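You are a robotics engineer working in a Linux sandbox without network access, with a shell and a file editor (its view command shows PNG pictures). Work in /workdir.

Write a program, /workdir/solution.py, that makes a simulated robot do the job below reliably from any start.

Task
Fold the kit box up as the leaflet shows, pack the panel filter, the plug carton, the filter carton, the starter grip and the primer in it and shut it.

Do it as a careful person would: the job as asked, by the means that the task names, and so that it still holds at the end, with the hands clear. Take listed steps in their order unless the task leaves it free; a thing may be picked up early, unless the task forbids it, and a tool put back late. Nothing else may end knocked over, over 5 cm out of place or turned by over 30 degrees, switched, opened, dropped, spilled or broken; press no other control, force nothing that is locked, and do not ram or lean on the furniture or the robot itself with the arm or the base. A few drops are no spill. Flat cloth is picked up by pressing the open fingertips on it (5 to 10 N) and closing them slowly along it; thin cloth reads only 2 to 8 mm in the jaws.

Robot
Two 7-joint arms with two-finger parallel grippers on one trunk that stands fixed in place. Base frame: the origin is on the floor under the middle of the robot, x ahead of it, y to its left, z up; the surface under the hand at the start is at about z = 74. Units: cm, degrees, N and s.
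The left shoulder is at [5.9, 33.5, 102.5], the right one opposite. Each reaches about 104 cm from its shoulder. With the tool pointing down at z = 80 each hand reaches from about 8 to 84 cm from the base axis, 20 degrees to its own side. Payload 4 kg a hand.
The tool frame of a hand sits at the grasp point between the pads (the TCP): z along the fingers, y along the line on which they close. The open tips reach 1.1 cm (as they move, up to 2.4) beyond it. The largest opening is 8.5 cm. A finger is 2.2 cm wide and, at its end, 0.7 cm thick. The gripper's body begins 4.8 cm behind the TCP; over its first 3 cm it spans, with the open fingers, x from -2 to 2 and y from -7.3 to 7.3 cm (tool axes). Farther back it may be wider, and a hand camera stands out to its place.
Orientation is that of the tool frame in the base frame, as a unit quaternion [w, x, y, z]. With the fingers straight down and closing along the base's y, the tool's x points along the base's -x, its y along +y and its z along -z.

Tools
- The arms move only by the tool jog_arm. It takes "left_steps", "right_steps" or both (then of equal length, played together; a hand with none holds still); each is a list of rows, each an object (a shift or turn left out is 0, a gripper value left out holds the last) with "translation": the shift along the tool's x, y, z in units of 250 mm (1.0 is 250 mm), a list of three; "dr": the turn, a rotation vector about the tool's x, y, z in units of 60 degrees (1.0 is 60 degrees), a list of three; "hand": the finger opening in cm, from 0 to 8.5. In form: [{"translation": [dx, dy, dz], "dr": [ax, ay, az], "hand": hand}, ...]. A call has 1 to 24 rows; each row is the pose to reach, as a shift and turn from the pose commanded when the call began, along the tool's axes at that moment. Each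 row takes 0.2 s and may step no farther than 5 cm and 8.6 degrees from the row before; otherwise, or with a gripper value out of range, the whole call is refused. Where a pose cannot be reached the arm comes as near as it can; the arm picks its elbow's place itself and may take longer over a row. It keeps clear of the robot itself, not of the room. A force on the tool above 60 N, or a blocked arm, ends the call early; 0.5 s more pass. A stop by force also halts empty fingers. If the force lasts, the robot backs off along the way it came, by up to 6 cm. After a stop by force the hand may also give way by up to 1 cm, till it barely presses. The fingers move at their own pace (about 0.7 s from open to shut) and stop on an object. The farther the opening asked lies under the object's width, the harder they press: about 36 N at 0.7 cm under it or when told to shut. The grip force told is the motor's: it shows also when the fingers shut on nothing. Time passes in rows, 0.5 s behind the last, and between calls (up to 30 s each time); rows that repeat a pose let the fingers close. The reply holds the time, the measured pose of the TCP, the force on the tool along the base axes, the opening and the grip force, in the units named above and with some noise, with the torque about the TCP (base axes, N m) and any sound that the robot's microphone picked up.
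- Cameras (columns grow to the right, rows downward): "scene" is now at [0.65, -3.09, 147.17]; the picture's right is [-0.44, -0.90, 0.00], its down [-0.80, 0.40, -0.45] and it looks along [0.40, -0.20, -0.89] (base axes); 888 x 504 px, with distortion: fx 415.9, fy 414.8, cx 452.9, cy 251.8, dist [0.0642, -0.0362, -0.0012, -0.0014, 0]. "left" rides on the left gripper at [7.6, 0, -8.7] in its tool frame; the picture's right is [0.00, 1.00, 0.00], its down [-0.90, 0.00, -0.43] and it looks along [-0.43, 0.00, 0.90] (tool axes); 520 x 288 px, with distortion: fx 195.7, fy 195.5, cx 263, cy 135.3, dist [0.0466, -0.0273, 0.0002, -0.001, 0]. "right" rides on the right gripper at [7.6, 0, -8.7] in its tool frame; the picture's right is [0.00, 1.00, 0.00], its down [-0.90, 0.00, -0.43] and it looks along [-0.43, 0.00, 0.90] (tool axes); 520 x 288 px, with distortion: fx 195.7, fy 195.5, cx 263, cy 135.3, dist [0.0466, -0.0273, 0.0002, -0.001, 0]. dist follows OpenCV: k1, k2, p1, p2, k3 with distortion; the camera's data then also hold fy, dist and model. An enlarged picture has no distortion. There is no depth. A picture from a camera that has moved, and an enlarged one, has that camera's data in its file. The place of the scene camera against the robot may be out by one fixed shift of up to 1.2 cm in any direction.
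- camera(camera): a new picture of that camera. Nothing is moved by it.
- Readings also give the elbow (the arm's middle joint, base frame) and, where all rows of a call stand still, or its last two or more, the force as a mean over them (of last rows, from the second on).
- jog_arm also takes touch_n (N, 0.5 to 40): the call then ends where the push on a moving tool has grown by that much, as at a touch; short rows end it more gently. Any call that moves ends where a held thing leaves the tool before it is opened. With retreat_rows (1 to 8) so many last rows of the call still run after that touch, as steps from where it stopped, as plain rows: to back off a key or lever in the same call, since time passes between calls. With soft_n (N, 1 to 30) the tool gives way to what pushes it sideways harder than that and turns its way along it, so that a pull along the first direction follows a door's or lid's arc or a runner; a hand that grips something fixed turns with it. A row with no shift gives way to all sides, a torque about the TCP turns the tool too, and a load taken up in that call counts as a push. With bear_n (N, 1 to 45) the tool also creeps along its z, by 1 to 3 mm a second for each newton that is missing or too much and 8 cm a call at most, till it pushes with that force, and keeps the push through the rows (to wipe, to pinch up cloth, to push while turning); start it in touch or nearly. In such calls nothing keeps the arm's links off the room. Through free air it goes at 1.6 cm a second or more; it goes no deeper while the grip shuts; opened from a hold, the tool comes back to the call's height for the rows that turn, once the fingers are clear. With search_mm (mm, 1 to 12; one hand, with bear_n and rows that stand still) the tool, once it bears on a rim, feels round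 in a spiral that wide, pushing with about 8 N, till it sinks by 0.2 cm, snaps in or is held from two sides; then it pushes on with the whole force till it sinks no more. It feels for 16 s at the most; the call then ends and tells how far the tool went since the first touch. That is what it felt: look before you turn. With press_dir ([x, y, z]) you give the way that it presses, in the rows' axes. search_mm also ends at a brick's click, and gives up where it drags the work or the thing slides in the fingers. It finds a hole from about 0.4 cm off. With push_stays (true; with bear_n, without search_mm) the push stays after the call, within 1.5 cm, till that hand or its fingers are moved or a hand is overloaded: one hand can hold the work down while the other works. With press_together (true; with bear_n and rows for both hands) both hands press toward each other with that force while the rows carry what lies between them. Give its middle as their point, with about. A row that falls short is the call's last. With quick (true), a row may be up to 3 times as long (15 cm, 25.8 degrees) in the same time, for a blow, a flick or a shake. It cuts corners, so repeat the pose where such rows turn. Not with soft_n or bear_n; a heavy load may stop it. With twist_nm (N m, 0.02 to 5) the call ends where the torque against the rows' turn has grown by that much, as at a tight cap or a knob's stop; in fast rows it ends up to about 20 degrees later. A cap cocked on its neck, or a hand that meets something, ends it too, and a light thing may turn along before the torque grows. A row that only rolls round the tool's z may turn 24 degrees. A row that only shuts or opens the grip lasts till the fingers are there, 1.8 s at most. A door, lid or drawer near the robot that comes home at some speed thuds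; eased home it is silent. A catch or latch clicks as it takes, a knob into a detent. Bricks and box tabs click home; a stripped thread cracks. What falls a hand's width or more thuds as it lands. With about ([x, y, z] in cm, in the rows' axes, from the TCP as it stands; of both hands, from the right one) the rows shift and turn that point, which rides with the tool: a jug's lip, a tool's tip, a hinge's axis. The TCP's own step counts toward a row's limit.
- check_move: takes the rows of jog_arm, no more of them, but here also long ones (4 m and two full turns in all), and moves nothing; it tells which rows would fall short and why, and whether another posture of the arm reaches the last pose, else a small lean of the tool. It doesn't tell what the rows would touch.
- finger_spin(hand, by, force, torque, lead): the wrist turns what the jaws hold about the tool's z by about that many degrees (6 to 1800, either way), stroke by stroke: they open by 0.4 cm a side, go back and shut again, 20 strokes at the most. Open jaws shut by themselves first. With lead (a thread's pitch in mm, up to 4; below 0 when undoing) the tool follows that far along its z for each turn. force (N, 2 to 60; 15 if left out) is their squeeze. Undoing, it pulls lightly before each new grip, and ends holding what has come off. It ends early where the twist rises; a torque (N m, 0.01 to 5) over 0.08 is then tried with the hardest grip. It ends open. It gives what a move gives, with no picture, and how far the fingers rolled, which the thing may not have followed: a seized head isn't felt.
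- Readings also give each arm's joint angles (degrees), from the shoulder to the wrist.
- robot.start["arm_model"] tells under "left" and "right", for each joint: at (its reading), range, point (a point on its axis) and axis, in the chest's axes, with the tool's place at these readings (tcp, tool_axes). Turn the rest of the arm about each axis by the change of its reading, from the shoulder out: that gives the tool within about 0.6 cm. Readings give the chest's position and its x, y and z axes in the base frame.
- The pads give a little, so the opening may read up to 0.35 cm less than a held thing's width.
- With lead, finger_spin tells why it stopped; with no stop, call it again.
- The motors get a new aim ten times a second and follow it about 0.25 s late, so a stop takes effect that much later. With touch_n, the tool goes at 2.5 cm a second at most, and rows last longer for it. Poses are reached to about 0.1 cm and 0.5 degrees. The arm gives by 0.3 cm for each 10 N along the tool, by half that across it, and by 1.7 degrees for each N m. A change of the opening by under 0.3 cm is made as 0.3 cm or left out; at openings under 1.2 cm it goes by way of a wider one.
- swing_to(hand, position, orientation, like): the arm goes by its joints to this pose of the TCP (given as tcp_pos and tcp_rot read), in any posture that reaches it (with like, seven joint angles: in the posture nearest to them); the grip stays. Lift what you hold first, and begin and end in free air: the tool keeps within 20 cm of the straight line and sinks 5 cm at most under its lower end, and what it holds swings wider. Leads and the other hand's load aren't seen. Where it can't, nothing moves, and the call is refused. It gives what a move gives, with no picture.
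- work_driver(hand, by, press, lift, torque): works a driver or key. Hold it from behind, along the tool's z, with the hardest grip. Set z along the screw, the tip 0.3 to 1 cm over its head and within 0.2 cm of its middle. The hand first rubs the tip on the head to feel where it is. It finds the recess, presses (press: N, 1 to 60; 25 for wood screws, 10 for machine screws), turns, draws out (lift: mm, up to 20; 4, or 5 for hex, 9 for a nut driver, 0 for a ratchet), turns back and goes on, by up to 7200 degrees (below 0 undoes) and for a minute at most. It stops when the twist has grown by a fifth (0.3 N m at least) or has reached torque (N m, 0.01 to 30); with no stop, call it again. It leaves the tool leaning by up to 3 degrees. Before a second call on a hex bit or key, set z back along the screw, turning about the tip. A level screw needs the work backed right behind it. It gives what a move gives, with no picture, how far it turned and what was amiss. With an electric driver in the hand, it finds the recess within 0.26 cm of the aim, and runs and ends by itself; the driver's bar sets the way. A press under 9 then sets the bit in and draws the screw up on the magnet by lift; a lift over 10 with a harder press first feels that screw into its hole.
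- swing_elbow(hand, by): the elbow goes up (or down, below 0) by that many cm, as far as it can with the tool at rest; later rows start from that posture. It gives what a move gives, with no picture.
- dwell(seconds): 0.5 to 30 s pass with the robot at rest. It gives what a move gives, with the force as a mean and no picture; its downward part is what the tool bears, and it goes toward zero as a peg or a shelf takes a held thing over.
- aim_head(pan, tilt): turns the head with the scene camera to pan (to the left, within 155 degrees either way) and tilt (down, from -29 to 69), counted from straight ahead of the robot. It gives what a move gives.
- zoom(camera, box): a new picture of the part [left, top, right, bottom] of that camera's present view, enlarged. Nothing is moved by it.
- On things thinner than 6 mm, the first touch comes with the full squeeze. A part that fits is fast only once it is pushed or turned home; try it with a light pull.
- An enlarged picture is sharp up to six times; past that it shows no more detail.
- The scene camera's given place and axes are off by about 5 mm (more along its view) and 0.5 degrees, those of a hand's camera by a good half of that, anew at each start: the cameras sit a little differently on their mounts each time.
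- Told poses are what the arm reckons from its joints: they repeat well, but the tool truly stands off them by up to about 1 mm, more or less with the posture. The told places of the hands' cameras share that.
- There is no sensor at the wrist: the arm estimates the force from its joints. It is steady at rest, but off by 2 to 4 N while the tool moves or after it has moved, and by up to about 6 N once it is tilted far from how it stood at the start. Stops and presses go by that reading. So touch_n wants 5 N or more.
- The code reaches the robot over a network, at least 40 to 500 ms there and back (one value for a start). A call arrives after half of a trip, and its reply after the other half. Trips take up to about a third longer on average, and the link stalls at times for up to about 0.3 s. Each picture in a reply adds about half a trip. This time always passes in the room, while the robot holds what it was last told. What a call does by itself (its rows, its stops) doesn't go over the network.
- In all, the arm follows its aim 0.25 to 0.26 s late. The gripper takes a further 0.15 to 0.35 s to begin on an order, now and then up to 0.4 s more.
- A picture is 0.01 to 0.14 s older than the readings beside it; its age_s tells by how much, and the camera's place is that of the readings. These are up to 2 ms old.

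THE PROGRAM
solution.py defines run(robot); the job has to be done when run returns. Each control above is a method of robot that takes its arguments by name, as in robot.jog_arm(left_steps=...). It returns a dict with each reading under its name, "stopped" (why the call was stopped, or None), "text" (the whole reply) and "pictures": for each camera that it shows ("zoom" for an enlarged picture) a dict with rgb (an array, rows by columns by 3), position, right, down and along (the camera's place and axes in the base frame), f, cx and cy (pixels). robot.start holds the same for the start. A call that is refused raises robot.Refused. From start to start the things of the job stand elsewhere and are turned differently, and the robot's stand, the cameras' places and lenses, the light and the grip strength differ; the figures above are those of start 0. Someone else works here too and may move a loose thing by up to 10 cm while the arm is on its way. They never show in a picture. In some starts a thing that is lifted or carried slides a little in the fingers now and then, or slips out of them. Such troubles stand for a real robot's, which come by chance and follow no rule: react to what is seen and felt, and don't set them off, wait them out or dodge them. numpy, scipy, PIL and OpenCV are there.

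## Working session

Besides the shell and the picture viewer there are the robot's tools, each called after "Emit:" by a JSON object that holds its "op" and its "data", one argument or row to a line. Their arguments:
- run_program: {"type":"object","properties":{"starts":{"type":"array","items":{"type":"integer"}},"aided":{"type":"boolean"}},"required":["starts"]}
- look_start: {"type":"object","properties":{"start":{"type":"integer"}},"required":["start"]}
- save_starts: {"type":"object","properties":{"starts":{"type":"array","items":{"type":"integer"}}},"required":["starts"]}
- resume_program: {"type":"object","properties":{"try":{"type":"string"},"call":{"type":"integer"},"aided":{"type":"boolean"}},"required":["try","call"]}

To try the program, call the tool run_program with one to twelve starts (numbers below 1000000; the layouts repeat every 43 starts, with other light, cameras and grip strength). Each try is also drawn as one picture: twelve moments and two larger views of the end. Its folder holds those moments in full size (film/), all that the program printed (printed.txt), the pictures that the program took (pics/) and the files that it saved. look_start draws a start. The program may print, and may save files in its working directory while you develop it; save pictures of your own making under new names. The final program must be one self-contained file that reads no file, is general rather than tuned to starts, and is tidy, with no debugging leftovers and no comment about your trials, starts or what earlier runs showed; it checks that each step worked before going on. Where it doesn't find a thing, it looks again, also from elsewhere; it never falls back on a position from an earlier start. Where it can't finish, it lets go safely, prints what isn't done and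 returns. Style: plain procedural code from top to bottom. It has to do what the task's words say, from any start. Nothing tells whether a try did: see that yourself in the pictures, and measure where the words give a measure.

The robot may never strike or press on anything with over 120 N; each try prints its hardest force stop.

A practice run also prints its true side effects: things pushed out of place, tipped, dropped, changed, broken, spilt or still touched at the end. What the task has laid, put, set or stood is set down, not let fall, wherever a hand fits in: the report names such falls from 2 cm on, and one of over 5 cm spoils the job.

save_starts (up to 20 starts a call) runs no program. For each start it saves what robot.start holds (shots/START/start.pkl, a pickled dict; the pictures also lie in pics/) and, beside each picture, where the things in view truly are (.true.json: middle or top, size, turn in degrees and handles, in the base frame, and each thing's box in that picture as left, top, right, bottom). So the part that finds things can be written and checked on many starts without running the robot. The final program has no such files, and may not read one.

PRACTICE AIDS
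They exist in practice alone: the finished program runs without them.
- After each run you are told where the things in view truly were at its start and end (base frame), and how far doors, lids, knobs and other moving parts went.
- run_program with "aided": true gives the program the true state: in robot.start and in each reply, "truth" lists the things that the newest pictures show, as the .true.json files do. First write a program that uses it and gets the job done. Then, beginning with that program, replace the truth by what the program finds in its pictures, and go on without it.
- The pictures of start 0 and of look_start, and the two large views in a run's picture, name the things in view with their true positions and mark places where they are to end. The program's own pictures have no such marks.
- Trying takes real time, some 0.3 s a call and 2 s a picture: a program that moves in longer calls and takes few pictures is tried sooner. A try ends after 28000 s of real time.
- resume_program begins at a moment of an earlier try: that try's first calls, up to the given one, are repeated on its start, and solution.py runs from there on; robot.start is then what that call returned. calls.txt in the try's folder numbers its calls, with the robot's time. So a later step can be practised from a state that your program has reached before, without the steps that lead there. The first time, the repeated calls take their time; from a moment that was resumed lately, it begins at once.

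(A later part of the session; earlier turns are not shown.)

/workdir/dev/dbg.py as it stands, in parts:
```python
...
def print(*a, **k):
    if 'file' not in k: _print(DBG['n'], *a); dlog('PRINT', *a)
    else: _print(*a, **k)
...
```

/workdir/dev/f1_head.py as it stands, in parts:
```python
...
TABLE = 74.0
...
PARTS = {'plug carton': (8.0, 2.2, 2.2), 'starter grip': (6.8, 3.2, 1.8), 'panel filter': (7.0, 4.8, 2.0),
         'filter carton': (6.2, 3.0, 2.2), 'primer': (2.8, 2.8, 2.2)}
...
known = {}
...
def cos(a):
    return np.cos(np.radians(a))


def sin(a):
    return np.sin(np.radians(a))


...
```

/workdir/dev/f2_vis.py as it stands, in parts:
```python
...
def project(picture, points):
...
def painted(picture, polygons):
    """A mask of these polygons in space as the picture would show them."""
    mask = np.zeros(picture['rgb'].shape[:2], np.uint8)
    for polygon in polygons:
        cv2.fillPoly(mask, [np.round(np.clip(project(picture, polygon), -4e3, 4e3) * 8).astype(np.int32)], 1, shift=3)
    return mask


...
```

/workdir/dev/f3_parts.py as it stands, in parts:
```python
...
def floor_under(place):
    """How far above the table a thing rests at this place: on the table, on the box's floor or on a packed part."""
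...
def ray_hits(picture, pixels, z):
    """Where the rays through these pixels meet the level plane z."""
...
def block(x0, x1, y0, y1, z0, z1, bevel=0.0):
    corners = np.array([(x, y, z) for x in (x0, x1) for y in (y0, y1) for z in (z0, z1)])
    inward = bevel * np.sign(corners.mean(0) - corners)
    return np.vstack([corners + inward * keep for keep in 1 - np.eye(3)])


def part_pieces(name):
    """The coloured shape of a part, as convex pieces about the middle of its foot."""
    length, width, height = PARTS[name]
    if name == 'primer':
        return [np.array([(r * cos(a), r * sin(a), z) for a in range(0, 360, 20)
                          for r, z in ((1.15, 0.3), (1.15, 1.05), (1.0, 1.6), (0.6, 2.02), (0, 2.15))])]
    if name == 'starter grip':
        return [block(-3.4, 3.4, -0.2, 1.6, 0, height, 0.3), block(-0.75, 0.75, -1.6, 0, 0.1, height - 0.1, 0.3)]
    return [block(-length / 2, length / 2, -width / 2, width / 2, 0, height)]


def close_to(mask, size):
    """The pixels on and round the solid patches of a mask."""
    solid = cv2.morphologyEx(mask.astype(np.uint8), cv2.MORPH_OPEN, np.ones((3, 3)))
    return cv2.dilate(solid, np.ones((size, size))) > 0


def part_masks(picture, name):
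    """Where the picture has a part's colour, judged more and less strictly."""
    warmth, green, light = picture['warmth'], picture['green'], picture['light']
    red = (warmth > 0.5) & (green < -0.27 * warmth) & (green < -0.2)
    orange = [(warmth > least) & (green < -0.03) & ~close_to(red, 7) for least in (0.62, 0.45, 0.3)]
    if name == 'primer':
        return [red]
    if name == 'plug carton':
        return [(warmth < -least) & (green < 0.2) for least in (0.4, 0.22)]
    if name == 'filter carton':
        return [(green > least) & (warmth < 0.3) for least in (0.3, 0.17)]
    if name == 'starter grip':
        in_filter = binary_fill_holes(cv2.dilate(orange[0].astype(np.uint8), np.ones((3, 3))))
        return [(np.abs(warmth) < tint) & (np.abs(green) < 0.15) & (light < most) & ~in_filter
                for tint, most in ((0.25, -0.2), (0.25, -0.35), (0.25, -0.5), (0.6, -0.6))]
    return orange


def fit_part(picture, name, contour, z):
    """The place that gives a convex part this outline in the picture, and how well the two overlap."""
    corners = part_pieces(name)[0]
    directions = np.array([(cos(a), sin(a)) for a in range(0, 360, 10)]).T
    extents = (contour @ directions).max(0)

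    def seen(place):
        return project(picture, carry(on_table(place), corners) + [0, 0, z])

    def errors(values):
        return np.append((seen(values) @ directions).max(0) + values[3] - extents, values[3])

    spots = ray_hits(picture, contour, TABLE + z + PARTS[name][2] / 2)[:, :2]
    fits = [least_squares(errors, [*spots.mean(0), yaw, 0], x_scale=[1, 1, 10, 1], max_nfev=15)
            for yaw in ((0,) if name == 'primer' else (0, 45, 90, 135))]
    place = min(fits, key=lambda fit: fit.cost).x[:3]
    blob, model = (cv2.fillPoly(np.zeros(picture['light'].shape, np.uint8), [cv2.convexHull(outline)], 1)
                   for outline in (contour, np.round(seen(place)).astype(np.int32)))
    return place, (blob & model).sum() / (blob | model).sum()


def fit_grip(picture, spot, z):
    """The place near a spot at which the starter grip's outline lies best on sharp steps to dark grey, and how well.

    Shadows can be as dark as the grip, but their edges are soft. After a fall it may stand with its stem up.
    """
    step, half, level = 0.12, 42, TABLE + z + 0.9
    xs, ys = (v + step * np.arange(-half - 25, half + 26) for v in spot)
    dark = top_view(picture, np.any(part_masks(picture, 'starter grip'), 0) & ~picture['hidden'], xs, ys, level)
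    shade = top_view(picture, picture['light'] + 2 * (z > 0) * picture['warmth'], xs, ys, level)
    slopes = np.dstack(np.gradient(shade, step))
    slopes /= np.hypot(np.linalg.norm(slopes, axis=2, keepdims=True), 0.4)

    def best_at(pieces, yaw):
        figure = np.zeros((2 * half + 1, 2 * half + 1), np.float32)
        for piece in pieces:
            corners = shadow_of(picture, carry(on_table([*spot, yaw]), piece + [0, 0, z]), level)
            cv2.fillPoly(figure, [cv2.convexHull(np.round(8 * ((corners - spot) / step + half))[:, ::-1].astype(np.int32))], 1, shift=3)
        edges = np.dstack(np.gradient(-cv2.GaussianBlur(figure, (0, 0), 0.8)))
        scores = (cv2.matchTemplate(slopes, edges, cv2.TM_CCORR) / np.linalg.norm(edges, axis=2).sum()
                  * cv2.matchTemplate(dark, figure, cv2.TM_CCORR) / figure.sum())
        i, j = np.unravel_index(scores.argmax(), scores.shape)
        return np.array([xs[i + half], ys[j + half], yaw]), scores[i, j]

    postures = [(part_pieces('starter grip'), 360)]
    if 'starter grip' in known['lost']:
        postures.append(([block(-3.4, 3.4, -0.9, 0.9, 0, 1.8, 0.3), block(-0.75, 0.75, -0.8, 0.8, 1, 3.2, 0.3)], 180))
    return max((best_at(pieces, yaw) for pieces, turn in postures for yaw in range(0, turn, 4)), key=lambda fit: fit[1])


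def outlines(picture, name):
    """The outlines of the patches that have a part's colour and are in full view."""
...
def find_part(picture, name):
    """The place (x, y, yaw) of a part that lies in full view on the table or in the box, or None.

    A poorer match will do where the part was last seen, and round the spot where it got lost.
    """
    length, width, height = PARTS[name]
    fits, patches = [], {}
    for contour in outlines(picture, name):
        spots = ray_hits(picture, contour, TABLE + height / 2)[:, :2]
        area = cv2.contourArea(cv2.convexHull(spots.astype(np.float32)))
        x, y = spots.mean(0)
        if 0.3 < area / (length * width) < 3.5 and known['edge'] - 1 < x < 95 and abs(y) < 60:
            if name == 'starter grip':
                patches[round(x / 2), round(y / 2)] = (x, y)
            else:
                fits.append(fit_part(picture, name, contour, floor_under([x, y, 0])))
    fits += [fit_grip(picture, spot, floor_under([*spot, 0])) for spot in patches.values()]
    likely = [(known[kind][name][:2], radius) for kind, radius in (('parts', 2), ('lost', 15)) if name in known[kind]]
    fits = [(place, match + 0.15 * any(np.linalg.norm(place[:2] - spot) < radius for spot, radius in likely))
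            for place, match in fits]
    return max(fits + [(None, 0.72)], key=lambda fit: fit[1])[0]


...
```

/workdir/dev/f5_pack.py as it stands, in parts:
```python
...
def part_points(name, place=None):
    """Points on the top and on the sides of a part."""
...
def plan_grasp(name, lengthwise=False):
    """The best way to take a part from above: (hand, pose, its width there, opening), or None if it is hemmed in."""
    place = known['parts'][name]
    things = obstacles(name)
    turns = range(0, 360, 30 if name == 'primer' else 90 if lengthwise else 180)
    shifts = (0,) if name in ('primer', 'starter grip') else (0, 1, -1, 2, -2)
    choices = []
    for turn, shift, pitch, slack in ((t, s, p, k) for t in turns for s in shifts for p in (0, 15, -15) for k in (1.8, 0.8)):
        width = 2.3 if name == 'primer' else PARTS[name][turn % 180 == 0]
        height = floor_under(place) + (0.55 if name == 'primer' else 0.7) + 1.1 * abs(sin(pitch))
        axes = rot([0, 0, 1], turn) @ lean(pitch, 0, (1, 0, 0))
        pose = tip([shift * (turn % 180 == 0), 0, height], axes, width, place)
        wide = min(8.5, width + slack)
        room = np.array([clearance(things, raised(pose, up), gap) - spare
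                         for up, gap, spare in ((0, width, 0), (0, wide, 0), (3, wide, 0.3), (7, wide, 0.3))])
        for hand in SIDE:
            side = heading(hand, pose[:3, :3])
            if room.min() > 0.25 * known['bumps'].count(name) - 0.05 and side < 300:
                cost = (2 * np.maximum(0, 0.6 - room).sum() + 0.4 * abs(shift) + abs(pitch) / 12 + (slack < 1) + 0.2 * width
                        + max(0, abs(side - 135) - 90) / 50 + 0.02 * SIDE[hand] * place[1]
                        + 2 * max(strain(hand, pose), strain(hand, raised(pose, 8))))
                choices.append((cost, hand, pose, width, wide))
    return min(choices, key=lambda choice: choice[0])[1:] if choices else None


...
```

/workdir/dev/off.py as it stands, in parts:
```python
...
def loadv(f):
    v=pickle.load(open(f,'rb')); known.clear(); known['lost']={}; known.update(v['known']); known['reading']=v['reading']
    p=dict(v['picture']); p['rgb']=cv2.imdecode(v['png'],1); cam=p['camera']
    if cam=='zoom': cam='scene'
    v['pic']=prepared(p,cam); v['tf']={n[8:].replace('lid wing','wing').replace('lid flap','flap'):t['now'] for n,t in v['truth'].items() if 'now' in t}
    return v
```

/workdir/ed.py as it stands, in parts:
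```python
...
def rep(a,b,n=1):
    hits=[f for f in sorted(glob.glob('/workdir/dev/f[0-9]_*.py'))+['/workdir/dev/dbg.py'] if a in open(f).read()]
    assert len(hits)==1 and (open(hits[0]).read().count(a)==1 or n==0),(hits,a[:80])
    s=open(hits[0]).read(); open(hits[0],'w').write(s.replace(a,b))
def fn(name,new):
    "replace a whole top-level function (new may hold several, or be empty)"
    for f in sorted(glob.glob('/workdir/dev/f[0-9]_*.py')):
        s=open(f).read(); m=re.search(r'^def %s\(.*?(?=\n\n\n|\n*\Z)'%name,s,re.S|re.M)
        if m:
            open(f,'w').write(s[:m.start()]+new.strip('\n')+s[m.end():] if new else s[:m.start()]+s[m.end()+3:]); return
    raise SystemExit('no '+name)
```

View /workdir/tmp/o.png

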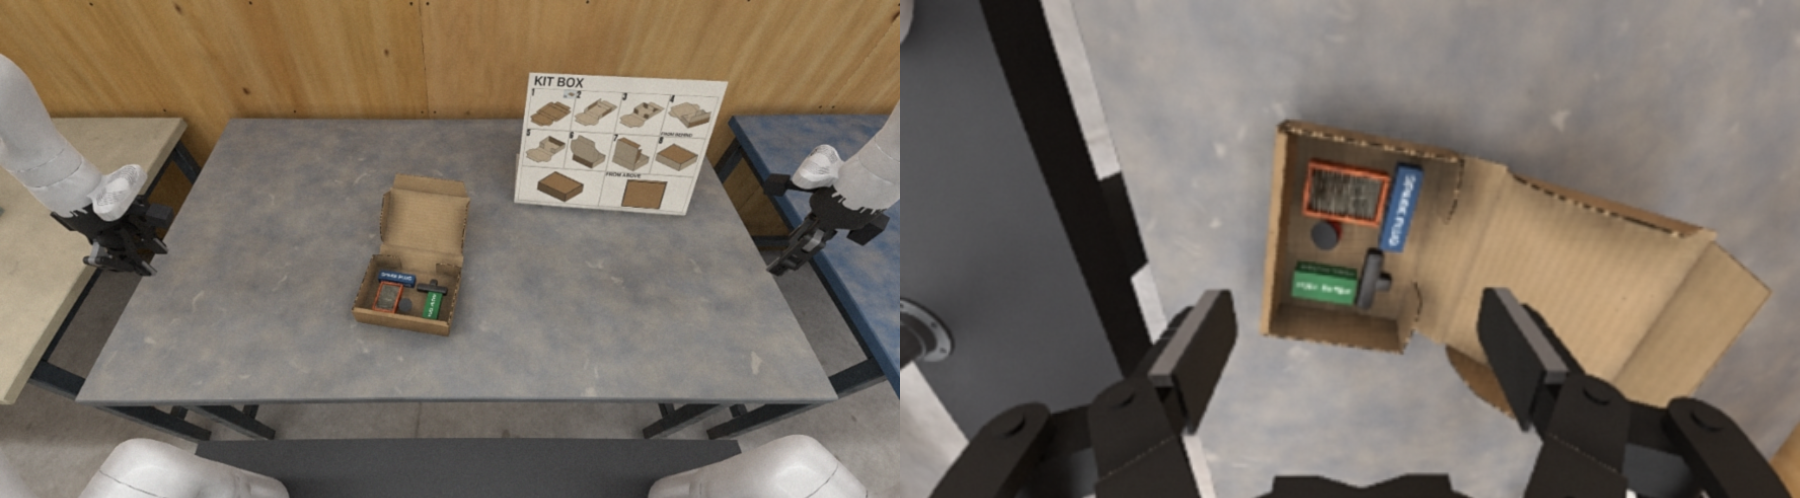

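```bash
cd /workdir; cat dev/off.py; cat dev/f2_vis.py | sed -n 1,110p; python3 - <<'E'
exec(open('/workdir/dev/off.py').read())
import glob
ims=[]
for f in ['v424_29','v433_32','v436_33','v439_34','v442_35']:
    v=loadv('runs/075_start50/%s_parts.pkl'%f); p=v['pic']
    u=project(p,np.array([[41.8,12.7,75.4]]))[0]
    print(f,u,v['truth'].get('primer'))
    x,y=int(u[0]),int(u[1]); 
    im=np.pad(p['rgb'][...,::-1],((40,40),(40,40),(0,0)))
    if 0<=x<p['rgb'].shape[1] and 0<=y<p['rgb'].shape[0]:
        ims.append(cv2.resize(im[y+10:y+70,x+10:x+70],(300,300),interpolation=cv2.INTER_CUBIC))
cv2.imwrite('tmp/o.png',np.hstack(ims))
E
```

```text
# offline helpers: load saved pictures as the program would see them
import json,glob,pickle,sys,time
for _f in sorted(glob.glob('/workdir/dev/f[0-9]_*.py')): exec(open(_f).read())
def loadpic(f):
    p=json.load(open(f[:-4]+'.json')); p['rgb']=cv2.imread(f)[...,::-1].copy(); return p
def overlay(pic,place,folds,marks=None,out=None,k=1):
    im=pic['rgb'][...,::-1].copy(); im[pic['hidden']]=im[pic['hidden']]//2+np.array([60,0,0],np.uint8)
    im=cv2.resize(im,None,fx=k,fy=k,interpolation=cv2.INTER_CUBIC)
    fr=panel_frames(place,folds)
    for n,p in PANELS.items():
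        P=at_height(np.array(p[3]),CARD); P=np.vstack([np.linspace(a,b,8) for a,b in zip(P,np.roll(P,-1,0))])
        cv2.polylines(im,[np.round(((project(pic,carry(fr[n],P))+.5)*k-.5)*8).astype(np.int32)],True,(0,0,255),1,cv2.LINE_AA,3)
    if marks is not None:
        for q in marks[2]: cv2.circle(im,tuple(int(v) for v in (q+.5)*k),1,(0,255,0),-1)
    if out: cv2.imwrite(out,im)
    return im
def reach(w): return 2.4-5.715*(1-np.sqrt(1-((w/2-0.5)/5.715)**2))
def fresh(): known.clear(); known.update(lost={},mounts={c:np.zeros(6) for c in ('scene','left','right')},greys={})
def measured(h):
    q=known['reading'][h+'_tcp_rot']; return frame(known['reading'][h+'_tcp_pos'],Rotation.from_quat([*q[1:],q[0]]).as_matrix())
def fake(p,cam):
    known['reading']=r={h+k:v for h,s in SIDE.items() for k,v in (('_elbow',[10,-60*s,130]),('_grip_width',8.5),('_tcp_pos',[35,-53*s,100]),('_tcp_rot',[0,0,1,0]))}
    if cam!='scene':
        A=np.array([p['right'],p['down'],p['along']]).T; C=np.array([[0,1,0],[-.903,0,-.43],[-.43,0,.903]]).T; R=A@C.T
        q=Rotation.from_matrix(R).as_quat(); r[cam+'_tcp_pos']=np.array(p['position'])-R@[7.6,0,-8.7]; r[cam+'_tcp_rot']=[q[3],*q[:3]]
    return prepared(p,cam)
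def loadv(f):
    v=pickle.load(open(f,'rb')); known.clear(); known['lost']={}; known.update(v['known']); known['reading']=v['reading']
    p=dict(v['picture']); p['rgb']=cv2.imdecode(v['png'],1); cam=p['camera']
    if cam=='zoom': cam='scene'
    v['pic']=prepared(p,cam); v['tf']={n[8:].replace('lid wing','wing').replace('lid flap','flap'):t['now'] for n,t in v['truth'].items() if 'now' in t}
    return v


# ---------------------------------------------------------------- pictures

def placed(picture, error):
    """The picture with its camera's place corrected by a mount error (shift and turn, own axes)."""
    axes = unit([picture['right'], picture['down'], picture['along']]).T
    return {**picture, 'eye': picture['position'] + axes @ error[:3],
            'axes': axes @ Rotation.from_rotvec(error[3:6], degrees=True).as_matrix()}


def prepared(picture, camera):
    """Add the camera's corrected place, what the arms hide, and the colours against the table's."""
    picture = {**placed(picture, known['mounts'][camera]), 'camera': camera}
    picture['hidden'] = hidden_by_arms(picture)
    logs = np.log(cv2.GaussianBlur(picture['rgb'].astype(np.float32), (0, 0), 0.7) + 4)
    if camera not in known['greys']:
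        bench = at_height(around([(35, -45), (85, -45), (85, 45), (35, 45)], 2)[0], TABLE)
        seen = logs[(painted(picture, [bench]) > 0) & ~picture['hidden']]
        warmth = seen[:, 0] - seen[:, 2]
        known['greys'][camera] = np.median(seen[warmth < np.percentile(warmth, 15) + 0.2], 0)
    logs = logs - known['greys'][camera]
    picture['warmth'] = logs[..., 0] - logs[..., 2]
    picture['green'] = logs[..., 1] - (logs[..., 0] + logs[..., 2]) / 2
    picture['light'] = logs.mean(-1)
    picture['card'] = np.clip((picture['warmth'] - 0.08) / 0.24, 0, 1) * (picture['warmth'] < 0.8)
    return picture


def project(picture, points):
    local = (np.asarray(points, float) - picture['eye']) @ picture['axes']
    depth = np.maximum(local[..., 2], 0.5)
    x, y = local[..., 0] / depth, local[..., 1] / depth
    if picture.get('dist') is not None:
        k1, k2, p1, p2, k3 = picture['dist']
        r2 = np.minimum(x * x + y * y, 2.6)
        gain = 1 + k1 * r2 + k2 * r2 ** 2 + k3 * r2 ** 3
        x, y = (x * gain + 2 * p1 * x * y + p2 * (r2 + 2 * x * x),
                y * gain + 2 * p2 * x * y + p1 * (r2 + 2 * y * y))
    return np.stack([picture['cx'] + picture['f'] * x, picture['cy'] + picture.get('fy', picture['f']) * y], -1)


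def sample(layer, pixels, outside=0.0):
    return map_coordinates(np.asarray(layer, np.float32), [pixels[..., 1], pixels[..., 0]], order=1, cval=outside)


def painted(picture, polygons):
    """A mask of these polygons in space as the picture would show them."""
    mask = np.zeros(picture['rgb'].shape[:2], np.uint8)
    for polygon in polygons:
        cv2.fillPoly(mask, [np.round(np.clip(project(picture, polygon), -4e3, 4e3) * 8).astype(np.int32)], 1, shift=3)
    return mask


def hidden_by_arms(picture):
    """A mask of the arms, each taken as a chain of balls."""
    mask = np.zeros(picture['rgb'].shape[:2], np.uint8)
    for hand in SIDE:
        tool, elbow = measured(hand), known['reading'][hand + '_elbow']
        balls = finger_balls(opening(hand))
        if picture['camera'] != hand:
            arm = np.vstack([balls_along(carry(tool, [0, 0, -31]), elbow, 7), balls_along(elbow, shoulder(hand), 7)])
            balls = np.vstack([balls, HAND_BALLS, np.column_stack([carry(np.linalg.inv(tool), arm[:, :3]), arm[:, 3]])])
        centres = carry(tool, balls[:, :3])
        depths = (centres - picture['eye']) @ picture['axes'][:, 2]
        for pixel, depth, radius in zip(project(picture, centres), depths, balls[:, 3] * 1.1 + 0.3):
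            if depth > radius:
                cv2.circle(mask, tuple(int(v) for v in pixel), int(radius * picture['f'] / depth), 1, -1)
    return mask > 0


def look(camera):
    reply = note(known['robot'].camera(camera=camera))
    known['views'][camera] = {key: value for key, value in reply['pictures'][camera].items() if key != 'rgb'}
    return prepared(reply['pictures'][camera], camera)


def look_closer(points):
    """An enlarged picture from the scene camera that holds these points."""
    view = known['views']['scene']
    pixels = project(placed(view, known['mounts']['scene']), points)
    middle = (pixels.max(0) + pixels.min(0)) / 2
    half = max(np.ptp(pixels[:, 0]) / 1.76, np.ptp(pixels[:, 1])) / 2 * np.array([1.76, 1])
    low, high = np.maximum(middle - half, 0), np.minimum(middle + half, known['scene size'])
    reply = note(known['robot'].zoom(camera='scene', box=[int(v) for v in (*low, *high)]))
    return prepared(reply['pictures']['zoom'], 'scene')


def shadow_of(picture, points, z):
    """The places (x, y) on the level plane z that the camera sees in line with these points."""
    rays = np.asarray(points) - picture['eye']
    return (picture['eye'] + rays * (z - picture['eye'][2]) / rays[:, 2:])[:, :2]


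def top_view(picture, layer, xs, ys, z):
    """A layer of the picture laid out on the level plane z; rows run along x, columns along y."""
    grid = np.stack(np.broadcast_arrays(xs[:, None], ys[None, :], z), -1)
    return sample(layer, project(picture, grid))


# ---------------------------------------------------------------- finding the box

def box_faces(place, folds):
    frames = panel_frames(place, folds)
    faces = []
    for name, panel in PANELS.items():
        low, high = (carry(frames[name], at_height(panel[3], z)) for z in (0, CARD))
        faces += [low, high] + [[low[i - 1], low[i], high[i], high[i - 1]] for i in range(len(low))]
    return faces

v424_29 [400.59335183 300.80027179] {'name': 'primer', 'centre': [41.8, 12.7, 75.4], 'size': [2.8, 2.8, 2.2], 'yaw': 109.0, 'tilt': 153, 'foot_top_z': [73.6, 77.3]}
v433_32 [248.01365641 133.83493109] {'name': 'primer', 'centre': [41.8, 12.7, 75.4], 'size': [2.8, 2.8, 2.2], 'yaw': 109.0, 'tilt': 153, 'foot_top_z': [73.6, 77.3]}
v436_33 [202.3335851 151.0552534] {'name': 'primer', 'centre': [41.8, 12.7, 75.4], 'size': [2.8, 2.8, 2.2], 'yaw': 109.0, 'tilt': 153, 'foot_top_z': [73.6, 77.3]}
v439_34 [276.36444157 144.24759743] {'name': 'primer', 'centre': [41.8, 12.7, 75.4], 'size': [2.8, 2.8, 2.2], 'yaw': 109.0, 'tilt': 153, 'foot_top_z': [73.6, 77.3]}
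v442_35 [307.53607397 249.14768471] {'name': 'primer', 'centre': [41.8, 12.7, 75.4], 'size': [2.8, 2.8, 2.2], 'yaw': 109.0, 'tilt': 153, 'foot_top_z': [73.6, 77.3]}
```

View /workdir/tmp/o.png

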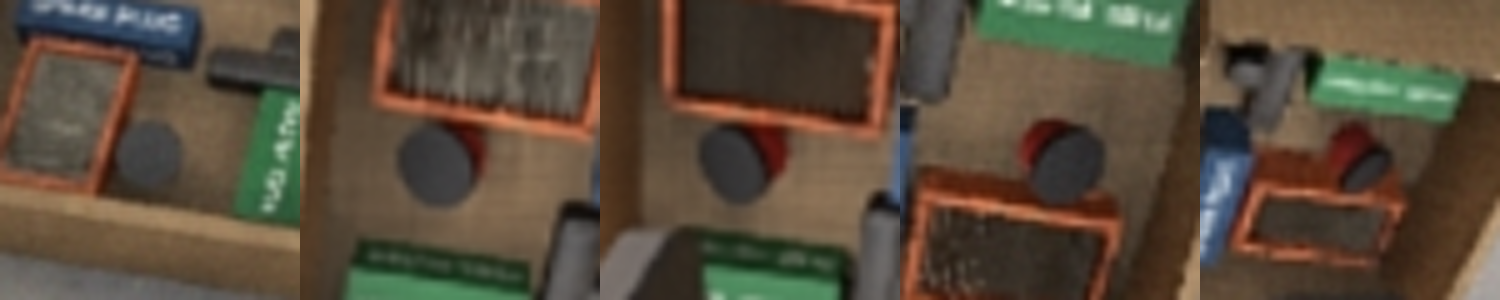

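```bash
cd /workdir; sed -n '/^def let_go/,$p' dev/f6_job.py; cat ed.py; cat mk
```

```text
def let_go():
    """Set down what is carried, ease off whatever is pressed or pinched, and take both hands clear."""
    if known['carried']:
        hand, name, held = known['carried']
        if squeeze(hand) > 1.5:
            put(hand, name, held, free_place(name, np.append(measured(hand)[:2, 3], 0), np.zeros((0, 2))))
        else:
            known['lost'][name] = measured(hand)[:3, 3]
        known['carried'] = None
    for hand in SIDE:
        if opening(hand) > 0.15 and (opening(hand) < 3.2 or squeeze(hand) > 1.5):
            grip(hand, min(8.5, opening(hand) + 2))
    for hand in sorted(SIDE, key=lambda hand: hand in known['holding']):
        try:
            stow(hand)
        except RuntimeError:
            note(known['robot'].swing_elbow(hand=hand, by=20))
            known['aims'][hand] = measured(hand)
            move(hand, [known['aims'][hand] @ frame([0, 0, -3])])
            stow(hand)


STEPS = [('find the blank and the parts', survey), ('fold the sides up', fold_sides), ('fold the ears in', fold_ears),
         ('roll the front wall in', fold_front_wall), ('fold the back wall', fold_back_wall),
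         ('fold the wings and the flap', fold_wings_and_flap), ('set the tray down', set_tray_down),
         *((f'pack the {name}', partial(pack, name)) for name in SLOTS), ('shut the lid', shut_lid)]


def begin(robot):
    known.update(robot=robot, reading=robot.start, clicks=0, mounts={camera: np.zeros(6) for camera in ('scene', *SIDE)},
                 greys={}, views={}, folds={}, parts={}, packed=[], lost={}, bumps=[], holding=set(), carried=None,
                 leaflet=np.array([[200.0, 0, TABLE]]))
    known['aims'] = {hand: measured(hand) for hand in SIDE}


def work_through(steps):
    for number, (what, step) in enumerate(steps):
        for _ in range(5):
            try:
                step()
                break
            except (RuntimeError, known['robot'].Refused) as trouble:
                print(f'Trouble on the way to {what}: {trouble}.')
                try:
                    let_go()
                except (RuntimeError, known['robot'].Refused) as trouble:
                    print(f'Trouble letting go: {trouble}.')
        else:
            print('Not done: ' + '; '.join(what for what, _ in steps[number:]) + '.')
            return
    print('The kit box is folded, packed and shut.')


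def run(robot):
    begin(robot)
    work_through(STEPS)
import glob,re,sys
def rep(a,b,n=1):
    hits=[f for f in sorted(glob.glob('/workdir/dev/f[0-9]_*.py'))+['/workdir/dev/dbg.py'] if a in open(f).read()]
    assert len(hits)==1 and (open(hits[0]).read().count(a)==1 or n==0),(hits,a[:80])
    s=open(hits[0]).read(); open(hits[0],'w').write(s.replace(a,b))
def fn(name,new):
    "replace a whole top-level function (new may hold several, or be empty)"
    for f in sorted(glob.glob('/workdir/dev/f[0-9]_*.py')):
        s=open(f).read(); m=re.search(r'^def %s\(.*?(?=\n\n\n|\n*\Z)'%name,s,re.S|re.M)
        if m:
            open(f,'w').write(s[:m.start()]+new.strip('\n')+s[m.end():] if new else s[:m.start()]+s[m.end()+3:]); return
    raise SystemExit('no '+name)
#!/usr/bin/env python3
# ./mk final | ./mk [from=RUN_START:CALL:STEP] [stop=N] [tries=N] [with=dev/x.py]
import sys,pickle,glob,base64,py_compile
o=dict(a.split('=') if '=' in a else (a,1) for a in sys.argv[1:])
s=''.join(open(f).read() for f in sorted(glob.glob('/workdir/dev/f[0-9]_*.py')))
if 'final' not in o:
    d=open('/workdir/dev/dbg.py').read()
    if 'from' in o:
        r,n,k=o['from'].split(':'); st=pickle.load(open(glob.glob(f'/workdir/runs/{r}/**/states.pkl',recursive=True)[0],'rb'))
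        kn=pickle.loads(st['snaps'][int(n)]); kn['leaflet']=st['leaflet']
        d=d.replace('RESUME = None',f"RESUME={{'n':{n},'step':{k},'known':pickle.loads(base64.b64decode({base64.b64encode(pickle.dumps(kn))!r}))}}")
    if 'stop' in o: d=d.replace('STOP = None',f"STOP = {o['stop']}")
    if 'tries' in o: d=d.replace('TRIES = 4',f"TRIES = {o['tries']}")
    s+=d+(open(o['with']).read() if 'with' in o else '')
open('/workdir/solution.py','w').write(s); py_compile.compile('/workdir/solution.py',doraise=True)
```

```bash
cd /workdir; cp -r dev /tmp/dev_bak_ctx10; python3 - <<'E'
from ed import *
fn('part_pieces','''
def round_body(rings):
    return np.array([(r * cos(a), r * sin(a), z) for a in range(0, 360, 20) for r, z in rings])


def part_pieces(name):
    """The coloured shape of a part, as convex pieces about the middle of its foot."""
    length, width, height = PARTS[name]
    if name == 'primer':
        return [round_body([(1.15, 0.3), (1.15, 1.05), (1.0, 1.6), (0.6, 2.02), (0, 2.15)])]
    if name == 'starter grip':
        return [block(-3.4, 3.4, -0.2, 1.6, 0, height, 0.3), block(-0.75, 0.75, -1.6, 0, 0.1, height - 0.1, 0.3)]
    return [block(-length / 2, length / 2, -width / 2, width / 2, 0, height)]


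def postures(name):
    """The shapes that a part may show: as it lies and, once it has got lost, also tipped over."""
    tipped = {'primer': [round_body([(1.35 * sin(a), 1.35 * (1 + cos(a))) for a in range(0, 181, 20)])],
              'starter grip': [block(-3.4, 3.4, -0.9, 0.9, 0, 1.8, 0.3), block(-0.75, 0.75, -0.8, 0.8, 1, 3.2, 0.3)],
              'filter carton': [block(-3.1, 3.1, -1.1, 1.1, 0, 3.0)]}
    return [part_pieces(name)] + [tipped[name]] * (name in known['lost']) if name in tipped else [part_pieces(name)]
''')
fn('part_masks','''
def part_masks(picture, name):
    """Where the picture has a part's colour, judged more and less strictly. A tipped primer shows its grey foot."""
    warmth, green, light = picture['warmth'], picture['green'], picture['light']
    if name == 'plug carton':
        return [(warmth < -least) & (green < 0.2) for least in (0.4, 0.22)]
    if name == 'filter carton':
        return [(green > least) & (warmth < 0.3) for least in (0.3, 0.17)]
    red = (warmth > 0.5) & (green < -0.27 * warmth) & (green < -0.2)
    orange = [(warmth > least) & (green < -0.03) & ~close_to(red, 7) for least in (0.62, 0.45, 0.3)]
    if name == 'panel filter':
        return orange
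    in_filter = binary_fill_holes(cv2.dilate(orange[0].astype(np.uint8), np.ones((3, 3))))
    greys = [(np.abs(warmth) < tint) & (np.abs(green) < 0.15) & (light < most) & ~in_filter
             for tint, most in ((0.25, -0.2), (0.25, -0.35), (0.25, -0.5), (0.6, -0.6))]
    if name == 'starter grip':
        return greys
    return [red | grey for grey in greys if name in known['lost']] + [red]
''')
rep('''def fit_part(picture, name, contour, z):
    """The place that gives a convex part this outline in the picture, and how well the two overlap."""
    corners = part_pieces(name)[0]
''','''def fit_part(picture, name, corners, contour, z):
    """The place that gives a part with these corners this outline in the picture, and how well the two overlap."""
''')
rep('''    Shadows can be as dark as the grip, but their edges are soft. After a fall it may stand with its stem up.
''','''    Shadows can be as dark as the grip, but their edges are soft.
''')
rep('''    postures = [(part_pieces('starter grip'), 360)]
    if 'starter grip' in known['lost']:
        postures.append(([block(-3.4, 3.4, -0.9, 0.9, 0, 1.8, 0.3), block(-0.75, 0.75, -0.8, 0.8, 1, 3.2, 0.3)], 180))
    return max((best_at(pieces, yaw) for pieces, turn in postures for yaw in range(0, turn, 4)), key=lambda fit: fit[1])
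''','''    return max((best_at(pieces, yaw) for pieces in postures('starter grip') for yaw in range(0, 360, 4)), key=lambda fit: fit[1])
''')
rep('''                fits.append(fit_part(picture, name, contour, floor_under([x, y, 0])))''',
'''                fits += [fit_part(picture, name, pieces[0], contour, floor_under([x, y, 0])) for pieces in postures(name)]''')
rep('''        width = 2.3 if name == 'primer' else PARTS[name][turn % 180 == 0]
''','''        width = 2.3 if name == 'primer' and name not in known['lost'] else PARTS[name][turn % 180 == 0]
''')
E
python3 - <<'E'
import re
s=open('/workdir/dev/f3_parts.py').read()
s=s.replace("""    return [part_pieces(name)] + [tipped[name]] * (name in known['lost']) if name in tipped else [part_pieces(name)]""",
"""    return [part_pieces(name), tipped[name]] if name in tipped and name in known['lost'] else [part_pieces(name)]""")
open('/workdir/dev/f3_parts.py','w').write(s)
E
cat > tmp/t10.py <<'E'
exec(open('/workdir/dev/off.py').read())
name=sys.argv[1]; ims=[]
for f in sys.argv[2:]:
    v=loadv(f); p=v['pic']; im=p['rgb'][...,::-1].copy()
    import os
    if os.environ.get('LOST'): known['lost'].setdefault(name,np.array(v['truth'].get(name,{}).get('centre',[50,0,0])))
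    length,width,height=PARTS[name]; out=[]
    for c in outlines(p,name):
        spots=ray_hits(p,c,TABLE+height/2)[:,:2]; area=cv2.contourArea(cv2.convexHull(spots.astype(np.float32))); x,y=spots.mean(0)
        if 0.3<area/(length*width)<3.5 and known['edge']-1<x<95 and abs(y)<60:
            for k,pc in enumerate(postures(name)):
                r=fit_part(p,name,pc[0],c,floor_under([x,y,0])); out.append((round(r[1],2),k,r[0][:2].round(1).tolist(),round(area/(length*width),2)))
            cv2.polylines(im,[c],True,(0,0,255),1)
    print(f[-20:],'true',v['truth'].get(name,{}).get('centre'),'found',find_part(p,name),sorted(out)[::-1][:5])
    ims.append(cv2.resize(im,None,fx=900/im.shape[1],fy=900/im.shape[1]))
cv2.imwrite('/workdir/tmp/o.png',np.hstack([i[:498] for i in ims[:2]]))
E
python3 tmp/t10.py primer runs/075_start50/v4[2-4]*_parts.pkl
```

```text
50/v424_29_parts.pkl true [41.8, 12.7, 75.4] found [41.68008611 12.80447307  5.07204081] [(np.float64(0.92), 1, [41.7, 12.8], 0.91), (np.float64(0.91), 1, [41.7, 12.8], 0.91), (np.float64(0.91), 1, [41.6, 12.9], 0.78), (np.float64(0.88), 0, [41.9, 13.0], 0.78), (np.float64(0.77), 0, [42.0, 12.9], 0.91)]
50/v426_30_parts.pkl true [41.8, 12.7, 75.4] found [41.14155086 13.11592098 -0.43606611] [(np.float64(0.92), 1, [41.1, 13.1], 0.91), (np.float64(0.9), 1, [41.2, 13.1], 0.95), (np.float64(0.86), 1, [41.0, 17.0], 1.09), (np.float64(0.77), 0, [41.5, 13.2], 0.91), (np.float64(0.77), 0, [41.0, 13.2], 0.56)]
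50/v428_31_parts.pkl true [41.8, 12.7, 75.4] found [41.83426333 12.2922924  -0.88322491] [(np.float64(0.93), 1, [41.8, 12.3], 0.83), (np.float64(0.89), 1, [42.0, 12.3], 0.95), (np.float64(0.89), 1, [42.0, 12.3], 0.95), (np.float64(0.84), 0, [42.1, 12.4], 0.83), (np.float64(0.75), 0, [42.3, 12.4], 0.95)]
50/v433_32_parts.pkl true [41.8, 12.7, 75.4] found [41.10108205 12.21098919 16.40745832] [(np.float64(0.86), 0, [41.1, 12.2], 0.64), (np.float64(0.84), 1, [41.2, 12.4], 0.72), (np.float64(0.83), 0, [41.1, 12.1], 0.72), (np.float64(0.82), 1, [41.2, 12.3], 0.76), (np.float64(0.82), 1, [41.2, 12.3], 0.76)]
50/v436_33_parts.pkl true [41.8, 12.7, 75.4] found [ 41.33874814  12.42876308 -12.18181813] [(np.float64(0.84), 1, [41.3, 12.4], 0.87), (np.float64(0.84), 1, [41.3, 12.4], 0.87), (np.float64(0.83), 1, [41.3, 12.4], 0.86), (np.float64(0.79), 0, [41.1, 12.1], 0.86), (np.float64(0.78), 0, [41.1, 12.1], 0.87)]
50/v439_34_parts.pkl true [41.8, 12.7, 75.4] found [41.44545337 12.78744002  9.13397737] [(np.float64(0.84), 1, [41.4, 12.8], 0.77), (np.float64(0.82), 1, [41.4, 12.8], 0.75), (np.float64(0.82), 1, [41.4, 12.8], 0.75), (np.float64(0.82), 1, [41.4, 12.8], 0.75), (np.float64(0.8), 0, [41.4, 13.1], 0.77)]
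50/v442_35_parts.pkl true [41.8, 12.7, 75.4] found [ 46.72903627   6.55362627 -21.65973753] [(np.float64(0.77), 0, [46.7, 6.6], 0.98), (np.float64(0.7), 1, [46.8, 5.9], 0.98), (np.float64(0.69), 1, [46.7, 5.9], 2.02), (np.float64(0.59), 1, [40.6, 12.2], 1.93), (np.float64(0.58), 0, [64.0, 8.0], 0.68)]
50/v448_37_parts.pkl true [41.8, 12.7, 75.4] found [41.5984769  12.89246548  4.11272077] [(np.float64(0.93), 1, [41.6, 12.9], 0.81), (np.float64(0.9), 1, [41.8, 12.8], 0.94), (np.float64(0.9), 1, [41.8, 12.8], 0.94), (np.float64(0.82), 0, [41.9, 13.0], 0.81), (np.float64(0.74), 1, [41.1, 16.6], 0.79)]
```

```bash
cd /workdir; python3 - <<'E'
from ed import *
rep('''    return [red | grey for grey in greys if name in known['lost']] + [red]
''','''    others = painted(picture, [ring for other in known['parts'] if other != name for ring in np.split(part_points(other), 3)])
    return [red | grey & (others == 0) for grey in greys if name in known['lost']] + [red]
''')
E
python3 tmp/t10.py primer runs/075_start50/v4[2-4]*_parts.pkl | sed 's/np.float64//g' | cut -c1-200; cat tmp/t6.py; grep -n "421\|422" runs/075_start50/calls.txt | cut -c1-150
```

```text
50/v424_29_parts.pkl true [41.8, 12.7, 75.4] found [41.68008611 12.80447307  5.07204081] [((0.92), 1, [41.7, 12.8], 0.91), ((0.91), 1, [41.7, 12.8], 0.91), ((0.91), 1, [41.6, 12.9], 0.78), ((0.88), 0,
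50/v426_30_parts.pkl true [41.8, 12.7, 75.4] found [41.14155086 13.11592098 -0.43606611] [((0.92), 1, [41.1, 13.1], 0.91), ((0.88), 1, [41.1, 13.1], 0.93), ((0.77), 0, [41.5, 13.2], 0.91), ((0.77), 0,
50/v428_31_parts.pkl true [41.8, 12.7, 75.4] found [41.83426333 12.2922924  -0.88322491] [((0.93), 1, [41.8, 12.3], 0.83), ((0.89), 1, [42.0, 12.3], 0.95), ((0.89), 1, [42.0, 12.3], 0.95), ((0.84), 0,
50/v433_32_parts.pkl true [41.8, 12.7, 75.4] found [41.10108205 12.21098919 16.40745832] [((0.86), 0, [41.1, 12.2], 0.64), ((0.84), 1, [41.2, 12.4], 0.72), ((0.83), 0, [41.1, 12.1], 0.72), ((0.82), 1,
50/v436_33_parts.pkl true [41.8, 12.7, 75.4] found [ 41.33874814  12.42876308 -12.18181813] [((0.84), 1, [41.3, 12.4], 0.87), ((0.84), 1, [41.3, 12.4], 0.87), ((0.83), 1, [41.3, 12.4], 0.86), ((0.79),
50/v439_34_parts.pkl true [41.8, 12.7, 75.4] found [41.44545337 12.78744002  9.13397737] [((0.84), 1, [41.4, 12.8], 0.77), ((0.82), 1, [41.4, 12.8], 0.75), ((0.82), 1, [41.4, 12.8], 0.75), ((0.82), 1,
50/v442_35_parts.pkl true [41.8, 12.7, 75.4] found [40.54516875 12.13058577 12.99381928] [((0.58), 0, [64.0, 8.0], 0.68), ((0.57), 1, [40.5, 12.1], 1.77), ((0.54), 1, [63.8, 7.4], 0.68), ((0.52), 0, [
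50/v448_37_parts.pkl true [41.8, 12.7, 75.4] found [41.5984769  12.89246548  4.11272077] [((0.93), 1, [41.6, 12.9], 0.81), ((0.9), 1, [41.8, 12.8], 0.94), ((0.9), 1, [41.8, 12.8], 0.94), ((0.82), 0, [
# part finder on all saved samples
exec(open('/workdir/dev/off.py').read())
import os
names=[n for n in PARTS if len(sys.argv)<2 or any(a in n for a in sys.argv[1].split(','))]
def samples():
    for s in range(20):
        fresh(); known['box']=np.array([200,0,0.]); known['parts']={}; known['edge']=18; f=glob.glob(f'/workdir/shots/{s}/pics/*scene.png')[0]
        p=fake(loadpic(f),'scene'); p['hidden'][:]=False
        st=pickle.load(open(f'/workdir/shots/{s}/start.pkl','rb')); known['reading']=st; p=prepared(loadpic(f),'scene')
        t=json.load(open(f[:-4]+'.true.json')); t=t if isinstance(t,list) else t.get('things',t)
        yield f'shot{s}',p,{x['name']:x for x in t},False
    seen=set()
    for f in sorted(glob.glob('/workdir/runs/*/v*_parts.pkl')):
        v=loadv(f); key=(f.split('_start')[1].split('/')[0],v['pic']['camera'],tuple(np.round(v['pic']['eye']/2)),tuple(np.round(v['pic']['along'],1)),len(known['packed']))
        if key in seen or not v['truth']: continue
        seen.add(key); yield f[14:-10],v['pic'],v['truth'],True
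stat={}
for tag,p,tr,cal in samples():
    for n in names:
        t=tr.get(n); known['parts']={}; r=find_part(p,n); cam='scene' if p['camera']=='scene' else 'hand'
        if t is None:
            if r is not None and cal: print(tag,n,'FALSE?',r.round(1))
            continue
        pts=project(p,carry(on_table([*t['centre'][:2],t['yaw']]),np.vstack(part_pieces(n)))); vis=sample(p['hidden'],pts,1).max()==0
        if r is None:
            if vis: print(tag,cam,n,'miss',t['centre'],pts.mean(0).round()); stat.setdefault((n,cam,'miss'),[]).append(1)
            continue
        e=np.linalg.norm(r[:2]-t['centre'][:2]); a=0 if n=='primer' else abs((r[2]-t['yaw']+90)%180-90)
        if cal: stat.setdefault((n,cam,'e'),[]).append(e); stat.setdefault((n,cam,'a'),[]).append(a)
        if e>(0.5 if cal else 2.6) or a>7: print(tag,cam,n,'err',round(e,2),round(a,1),'vis',vis)
for k,x in sorted(stat.items()): print(k,len(x),np.round(np.percentile(x,[50,90,100]),2))
217:217 421.7 s jog_arm
421:421 783.0 s swing_to
422:422 783.1 s zoom
```

```bash
cd /workdir; ./mk from=075_start50:421:11 tries=4; grep -c . solution.py
```

```text
1490
```

Emit:
{"op": "resume_program", "data": {
  "try": "runs/075_start50",
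  "call": 421,
  "aided": true
}}

```text
start 50: the program ran to its end; ended at 1065 s after 138 calls; force stops 1, the hardest at 67 N; side effects: kit plug was dropped, not set down; kit fuel was dropped, not set down; plug carton was let fall 6 cm into its place; filter carton was let fall 6 cm into its place; picture: runs/076_start50/film.png
truly, at the start (base frame, cm): kit box middle [47.8, 11.4, 74.1], turned -113.0 degrees; panel filter middle [62.1, 30.6, 75.0], turned -18.0 degrees; kit box inside top [47.9, 11.4, 74.3], turned -113.0 degrees; plug carton middle [27.4, 30.2, 75.1], turned -47.0 degrees; filter carton middle [49.0, -20.1, 75.1], turned 110.0 degrees; starter grip middle [35.3, -14.4, 74.9], turned 111.0 degrees; primer middle [51.1, 30.3, 75.1], turned 153.0 degrees; kit box right side middle [43.0, 0.3, 74.1], turned to 0.0 degrees (shut 90.0, open 0.0); kit box right back ear middle [51.8, -3.4, 74.1], turned to 0.0 degrees (shut 90.0, open 0.0); kit box right front ear middle [34.1, 4.1, 74.1], turned to -0.0 degrees (shut 90.0, open 0.0); kit box right lid wing middle [61.0, -6.2, 74.1], turned to 0.0 degrees (shut 90.0, open 0.0); kit box back wall middle [56.6, 7.7, 74.1], turned to -0.0 degrees (shut 90.0, open 0.0); kit box left front ear middle [43.6, 26.4, 74.1], turned to -0.0 degrees (shut 90.0, open 0.0); kit box lid middle [65.0, 4.1, 74.1], turned to 0.0 degrees (shut 90.0, open 0.0); kit box front wall middle [38.9, 15.2, 74.1], turned to -0.0 degrees (shut 90.0, open 0.0); kit box left side middle [52.5, 22.6, 74.1], turned to 0.0 degrees (shut 90.0, open 0.0)
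truly, at the end (base frame, cm): kit box middle [42.3, 14.8, 74.1], turned -86.0 degrees; panel filter middle [62.1, 30.6, 75.0], turned -18.0 degrees; kit box inside top [42.4, 14.8, 74.3], turned -86.0 degrees; plug carton middle [40.3, 22.8, 75.4], turned 2.0 degrees; filter carton middle [40.0, 6.9, 75.4], turned 1.0 degrees; starter grip middle [45.9, 11.2, 75.2], turned 93.0 degrees; primer middle [40.9, 13.8, 75.4], turned 67.0 degrees; kit box left lid wing middle [54.0, 24.9, 83.5], turned to 86.1 degrees (shut 90.0, open 0.0); kit box left side middle [41.6, 24.4, 76.6], turned to 88.6 degrees (shut 90.0, open 0.0); kit box left back ear middle [49.0, 22.2, 76.7], turned to 81.5 degrees (shut 90.0, open 0.0); kit box lid flap middle [57.3, 15.7, 90.3], turned to 61.1 degrees (shut 90.0, open 0.0); kit box wall top middle [35.4, 14.3, 79.1], turned to 75.9 degrees (shut 90.0, open 0.0); kit box lid middle [56.2, 15.6, 82.5], turned to 42.6 degrees (shut 90.0, open 0.0); kit box inner wall middle [35.8, 14.3, 76.8], turned to 103.0 degrees (shut 90.0, open 0.0); kit box front wall middle [35.1, 14.3, 76.6], turned to 89.6 degrees (shut 90.0, open 0.0); leaflet middle [79.2, -34.7, 87.3], turned -97.0 degrees
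truly, parts that move: kit box right side turns from 90 (shut) to 0 (open) degrees: 0 at the start, 0 to 88.6 on the way, 88.6 at the end; kit box right back ear turns from 90 (shut) to 0 (open) degrees: 0 at the start, 0 to 90 on the way, 84 at the end; kit box right front ear turns from 90 (shut) to 0 (open) degrees: -0 at the start, -0 to 90.7 on the way, 89.6 at the end; kit box right lid wing turns from 90 (shut) to 0 (open) degrees: 0 at the start, 0 to 89.5 on the way, 87.8 at the end; kit box back wall turns from 90 (shut) to 0 (open) degrees: -0 at the start, -0 to 90.5 on the way, 26.3 at the end; kit box left front ear turns from 90 (shut) to 0 (open) degrees: -0 at the start, -0 to 90.2 on the way, 90.2 at the end; kit box lid turns from 90 (shut) to 0 (open) degrees: 0 at the start, -1 to 79.5 on the way, 42.6 at the end; kit box front wall turns from 90 (shut) to 0 (open) degrees: -0 at the start, -0 to 90.5 on the way, 89.6 at the end
480 Trouble on the way to shut the lid: the lid does not stay shut.
507 Trouble on the way to shut the lid: stopped in row 3 (right hand): the force on the tool passed its limit at 67 N (the readings are from after the stop); the commanded pose is now the measured one.
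546 Trouble on the way to shut the lid: the lid does not stay shut.
557 Trouble on the way to shut the lid: stopped in row 24 (left hand): the arm was blocked; the commanded pose is now the measured one.
559 stopped by harness
559 end t=1065
```

```bash
cd /workdir; ./lg 076 | cut -c1-220 | head -120; grep -n "^DROPS" runs/075_start50/solution.py runs/072_start50/solution.py
```

```text
421 === STEP 11 pack the primer t=787
422 LOC [44.4, 12.2, -102.1] err[0.1, 0, 0.1] yaw-0.1 | ls=89 lbe=81 lw=88 wt=76 bw=25 iw=103 fw=90 rbe=84
424 GRASP primer ('left', [51.2, 30.3, 76.9], 178, [0, 0, -1], 2.8, 4.6)
426 GRASP primer ('left', [51.1, 30.2, 76.9], 179, [0, 0, -1], 2.8, 4.6)
434 HELD primer True [0.1, 0, -0] 0
435 LOC [44.4, 12.2, -102.1] err[0.1, 0, 0.1] yaw-0.1 | ls=89 lbe=81 lw=88 bw=25 wt=76 iw=103 fw=90 rbe=84
442 PACKED primer True [0.9, -1.7, 105.7]
442 === STEP 12 shut the lid t=820
444 LOC [44.4, 12.2, -102.1] err[0.1, 0, 0.1] yaw-0.1 | rs=89 ls=89 rbe=84 lbe=81 wt=76 iw=103 fw=90 lw=88 rw=89
446 LOC [44.4, 12.2, -102.1] err[0.1, 0, 0.1] yaw-0.1 | wt=76 rs=89 iw=103 fw=90 rbe=84 ls=89 bw=25 lbe=81 rw=89
456 LOC [44.2, 12.3, -101.9] err[0, 0, 0.1] yaw0.1 | l=58 f=46 lw=88 wt=76 bw=90 rw=89 iw=103 lbe=90 fw=90
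479 ANG lid 78 true 78.4 right:[90, 78] scene:[90, 90]
480 LOC [44.2, 12.3, -101.4] err[0.1, 0, 0.1] yaw-0.4 | lw=87 rw=89 ls=89 rs=89 rfe=90 lfe=90 lbe=89 rbe=89 f=92
480 ANG lid 78 true None right:[87, 78]
480 ANG flap 96 true 92.5 right:[100] scene:[96]
480 PRINT Trouble on the way to shut the lid: the lid does not stay shut.
482 === STEP 12 shut the lid t=903
484 LOC [44.2, 12.3, -101.4] err[0.1, 0, 0.1] yaw-0.4 | lw=87 rw=89 ls=89 rs=89 rfe=90 lfe=90 lbe=89 rbe=89 f=92
486 LOC [44.2, 12.3, -101.5] err[0.1, 0, 0.1] yaw-0.5 | f=92 rw=89 wt=76 rs=89 iw=103 fw=90 l=78 rbe=89 lfe=90
494 LOC [44.2, 12.4, -101.4] err[0.1, -0, 0.1] yaw-0.4 | l=78 f=92 wt=76 lw=87 bw=86 iw=103 rw=89 fw=90 lbe=89
507   TXT stopped in row 3 (right hand): the force on the tool passed its limit at 67 N (the readings are from after the stop); the commanded pose is now the measured one
507 PRINT Trouble on the way to shut the lid: stopped in row 3 (right hand): the force on the tool passed its limit at 67 N (the readings are from after the stop); the commanded pose is now the measured one.
510 === STEP 12 shut the lid t=960
512    fit 0.50
512 LOC [44.2, 12.6, -101.3] err[0, 0, 0.1] yaw-0.3 | lw=87 ls=88 rw=89 rs=89 lfe=90 rfe=90 lbe=86 rbe=86 wt=76
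514    fit 0.51
514 LOC [44.2, 12.6, -101.2] err[0, 0, 0.1] yaw-0.2 | wt=76 rs=89 iw=103 fw=90 rw=89 rbe=86 lfe=90 f=60 l=45
522    fit 0.73
522 LOC [44.2, 12.7, -101.3] err[0, -0, 0.1] yaw-0.3 | l=45 f=60 wt=76 lw=87 iw=103 fw=90 lbe=86 bw=48 rw=89
545 ANG lid 36 true None right:[25, 36] scene:[20, 42]
546 LOC [44.2, 12.7, -101.3] err[0, -0, 0.1] yaw-0.3 | rs=89 ls=89 rfe=90 lw=87 rw=89 rbe=84 lbe=81 wt=76 iw=103
546 ANG lid 45 true None right:[19, 45]
546 ANG flap 60 true None right:[0] scene:[60]
546 PRINT Trouble on the way to shut the lid: the lid does not stay shut.
548 === STEP 12 shut the lid t=1034
550 LOC [44.2, 12.7, -101.4] err[0, -0, 0.1] yaw-0.4 | ls=89 rs=89 rfe=90 lw=87 rw=89 rbe=84 lbe=81 wt=76 iw=103
552 LOC [44.2, 12.6, -101.4] err[0, -0.1, 0.1] yaw-0.4 | wt=76 rs=89 iw=103 fw=90 rbe=84 rw=89 ls=89 bw=19 lbe=81
557   TXT stopped in row 24 (left hand): the arm was blocked; the commanded pose is now the measured one
557 PRINT Trouble on the way to shut the lid: stopped in row 24 (left hand): the arm was blocked; the commanded pose is now the measured one.
559 PRINT stopped by harness
559 PRINT end t=1065
runs/075_start50/solution.py:1822:DROPS = {'filter carton':[(7.8,-2,90)],'primer':[(-0.3,-5.1,0)],'plug carton':[(-8.2,-2.2,90)]}
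runs/072_start50/solution.py:1811:DROPS = {'plug carton':[(-9.0,0,10)],'starter grip':[(-12.5,3,70)],'panel filter':[(0,-6.2,10)],'filter carton':[(6,6.5,10)],'primer':[(8.0,-5.1,0)]}
```

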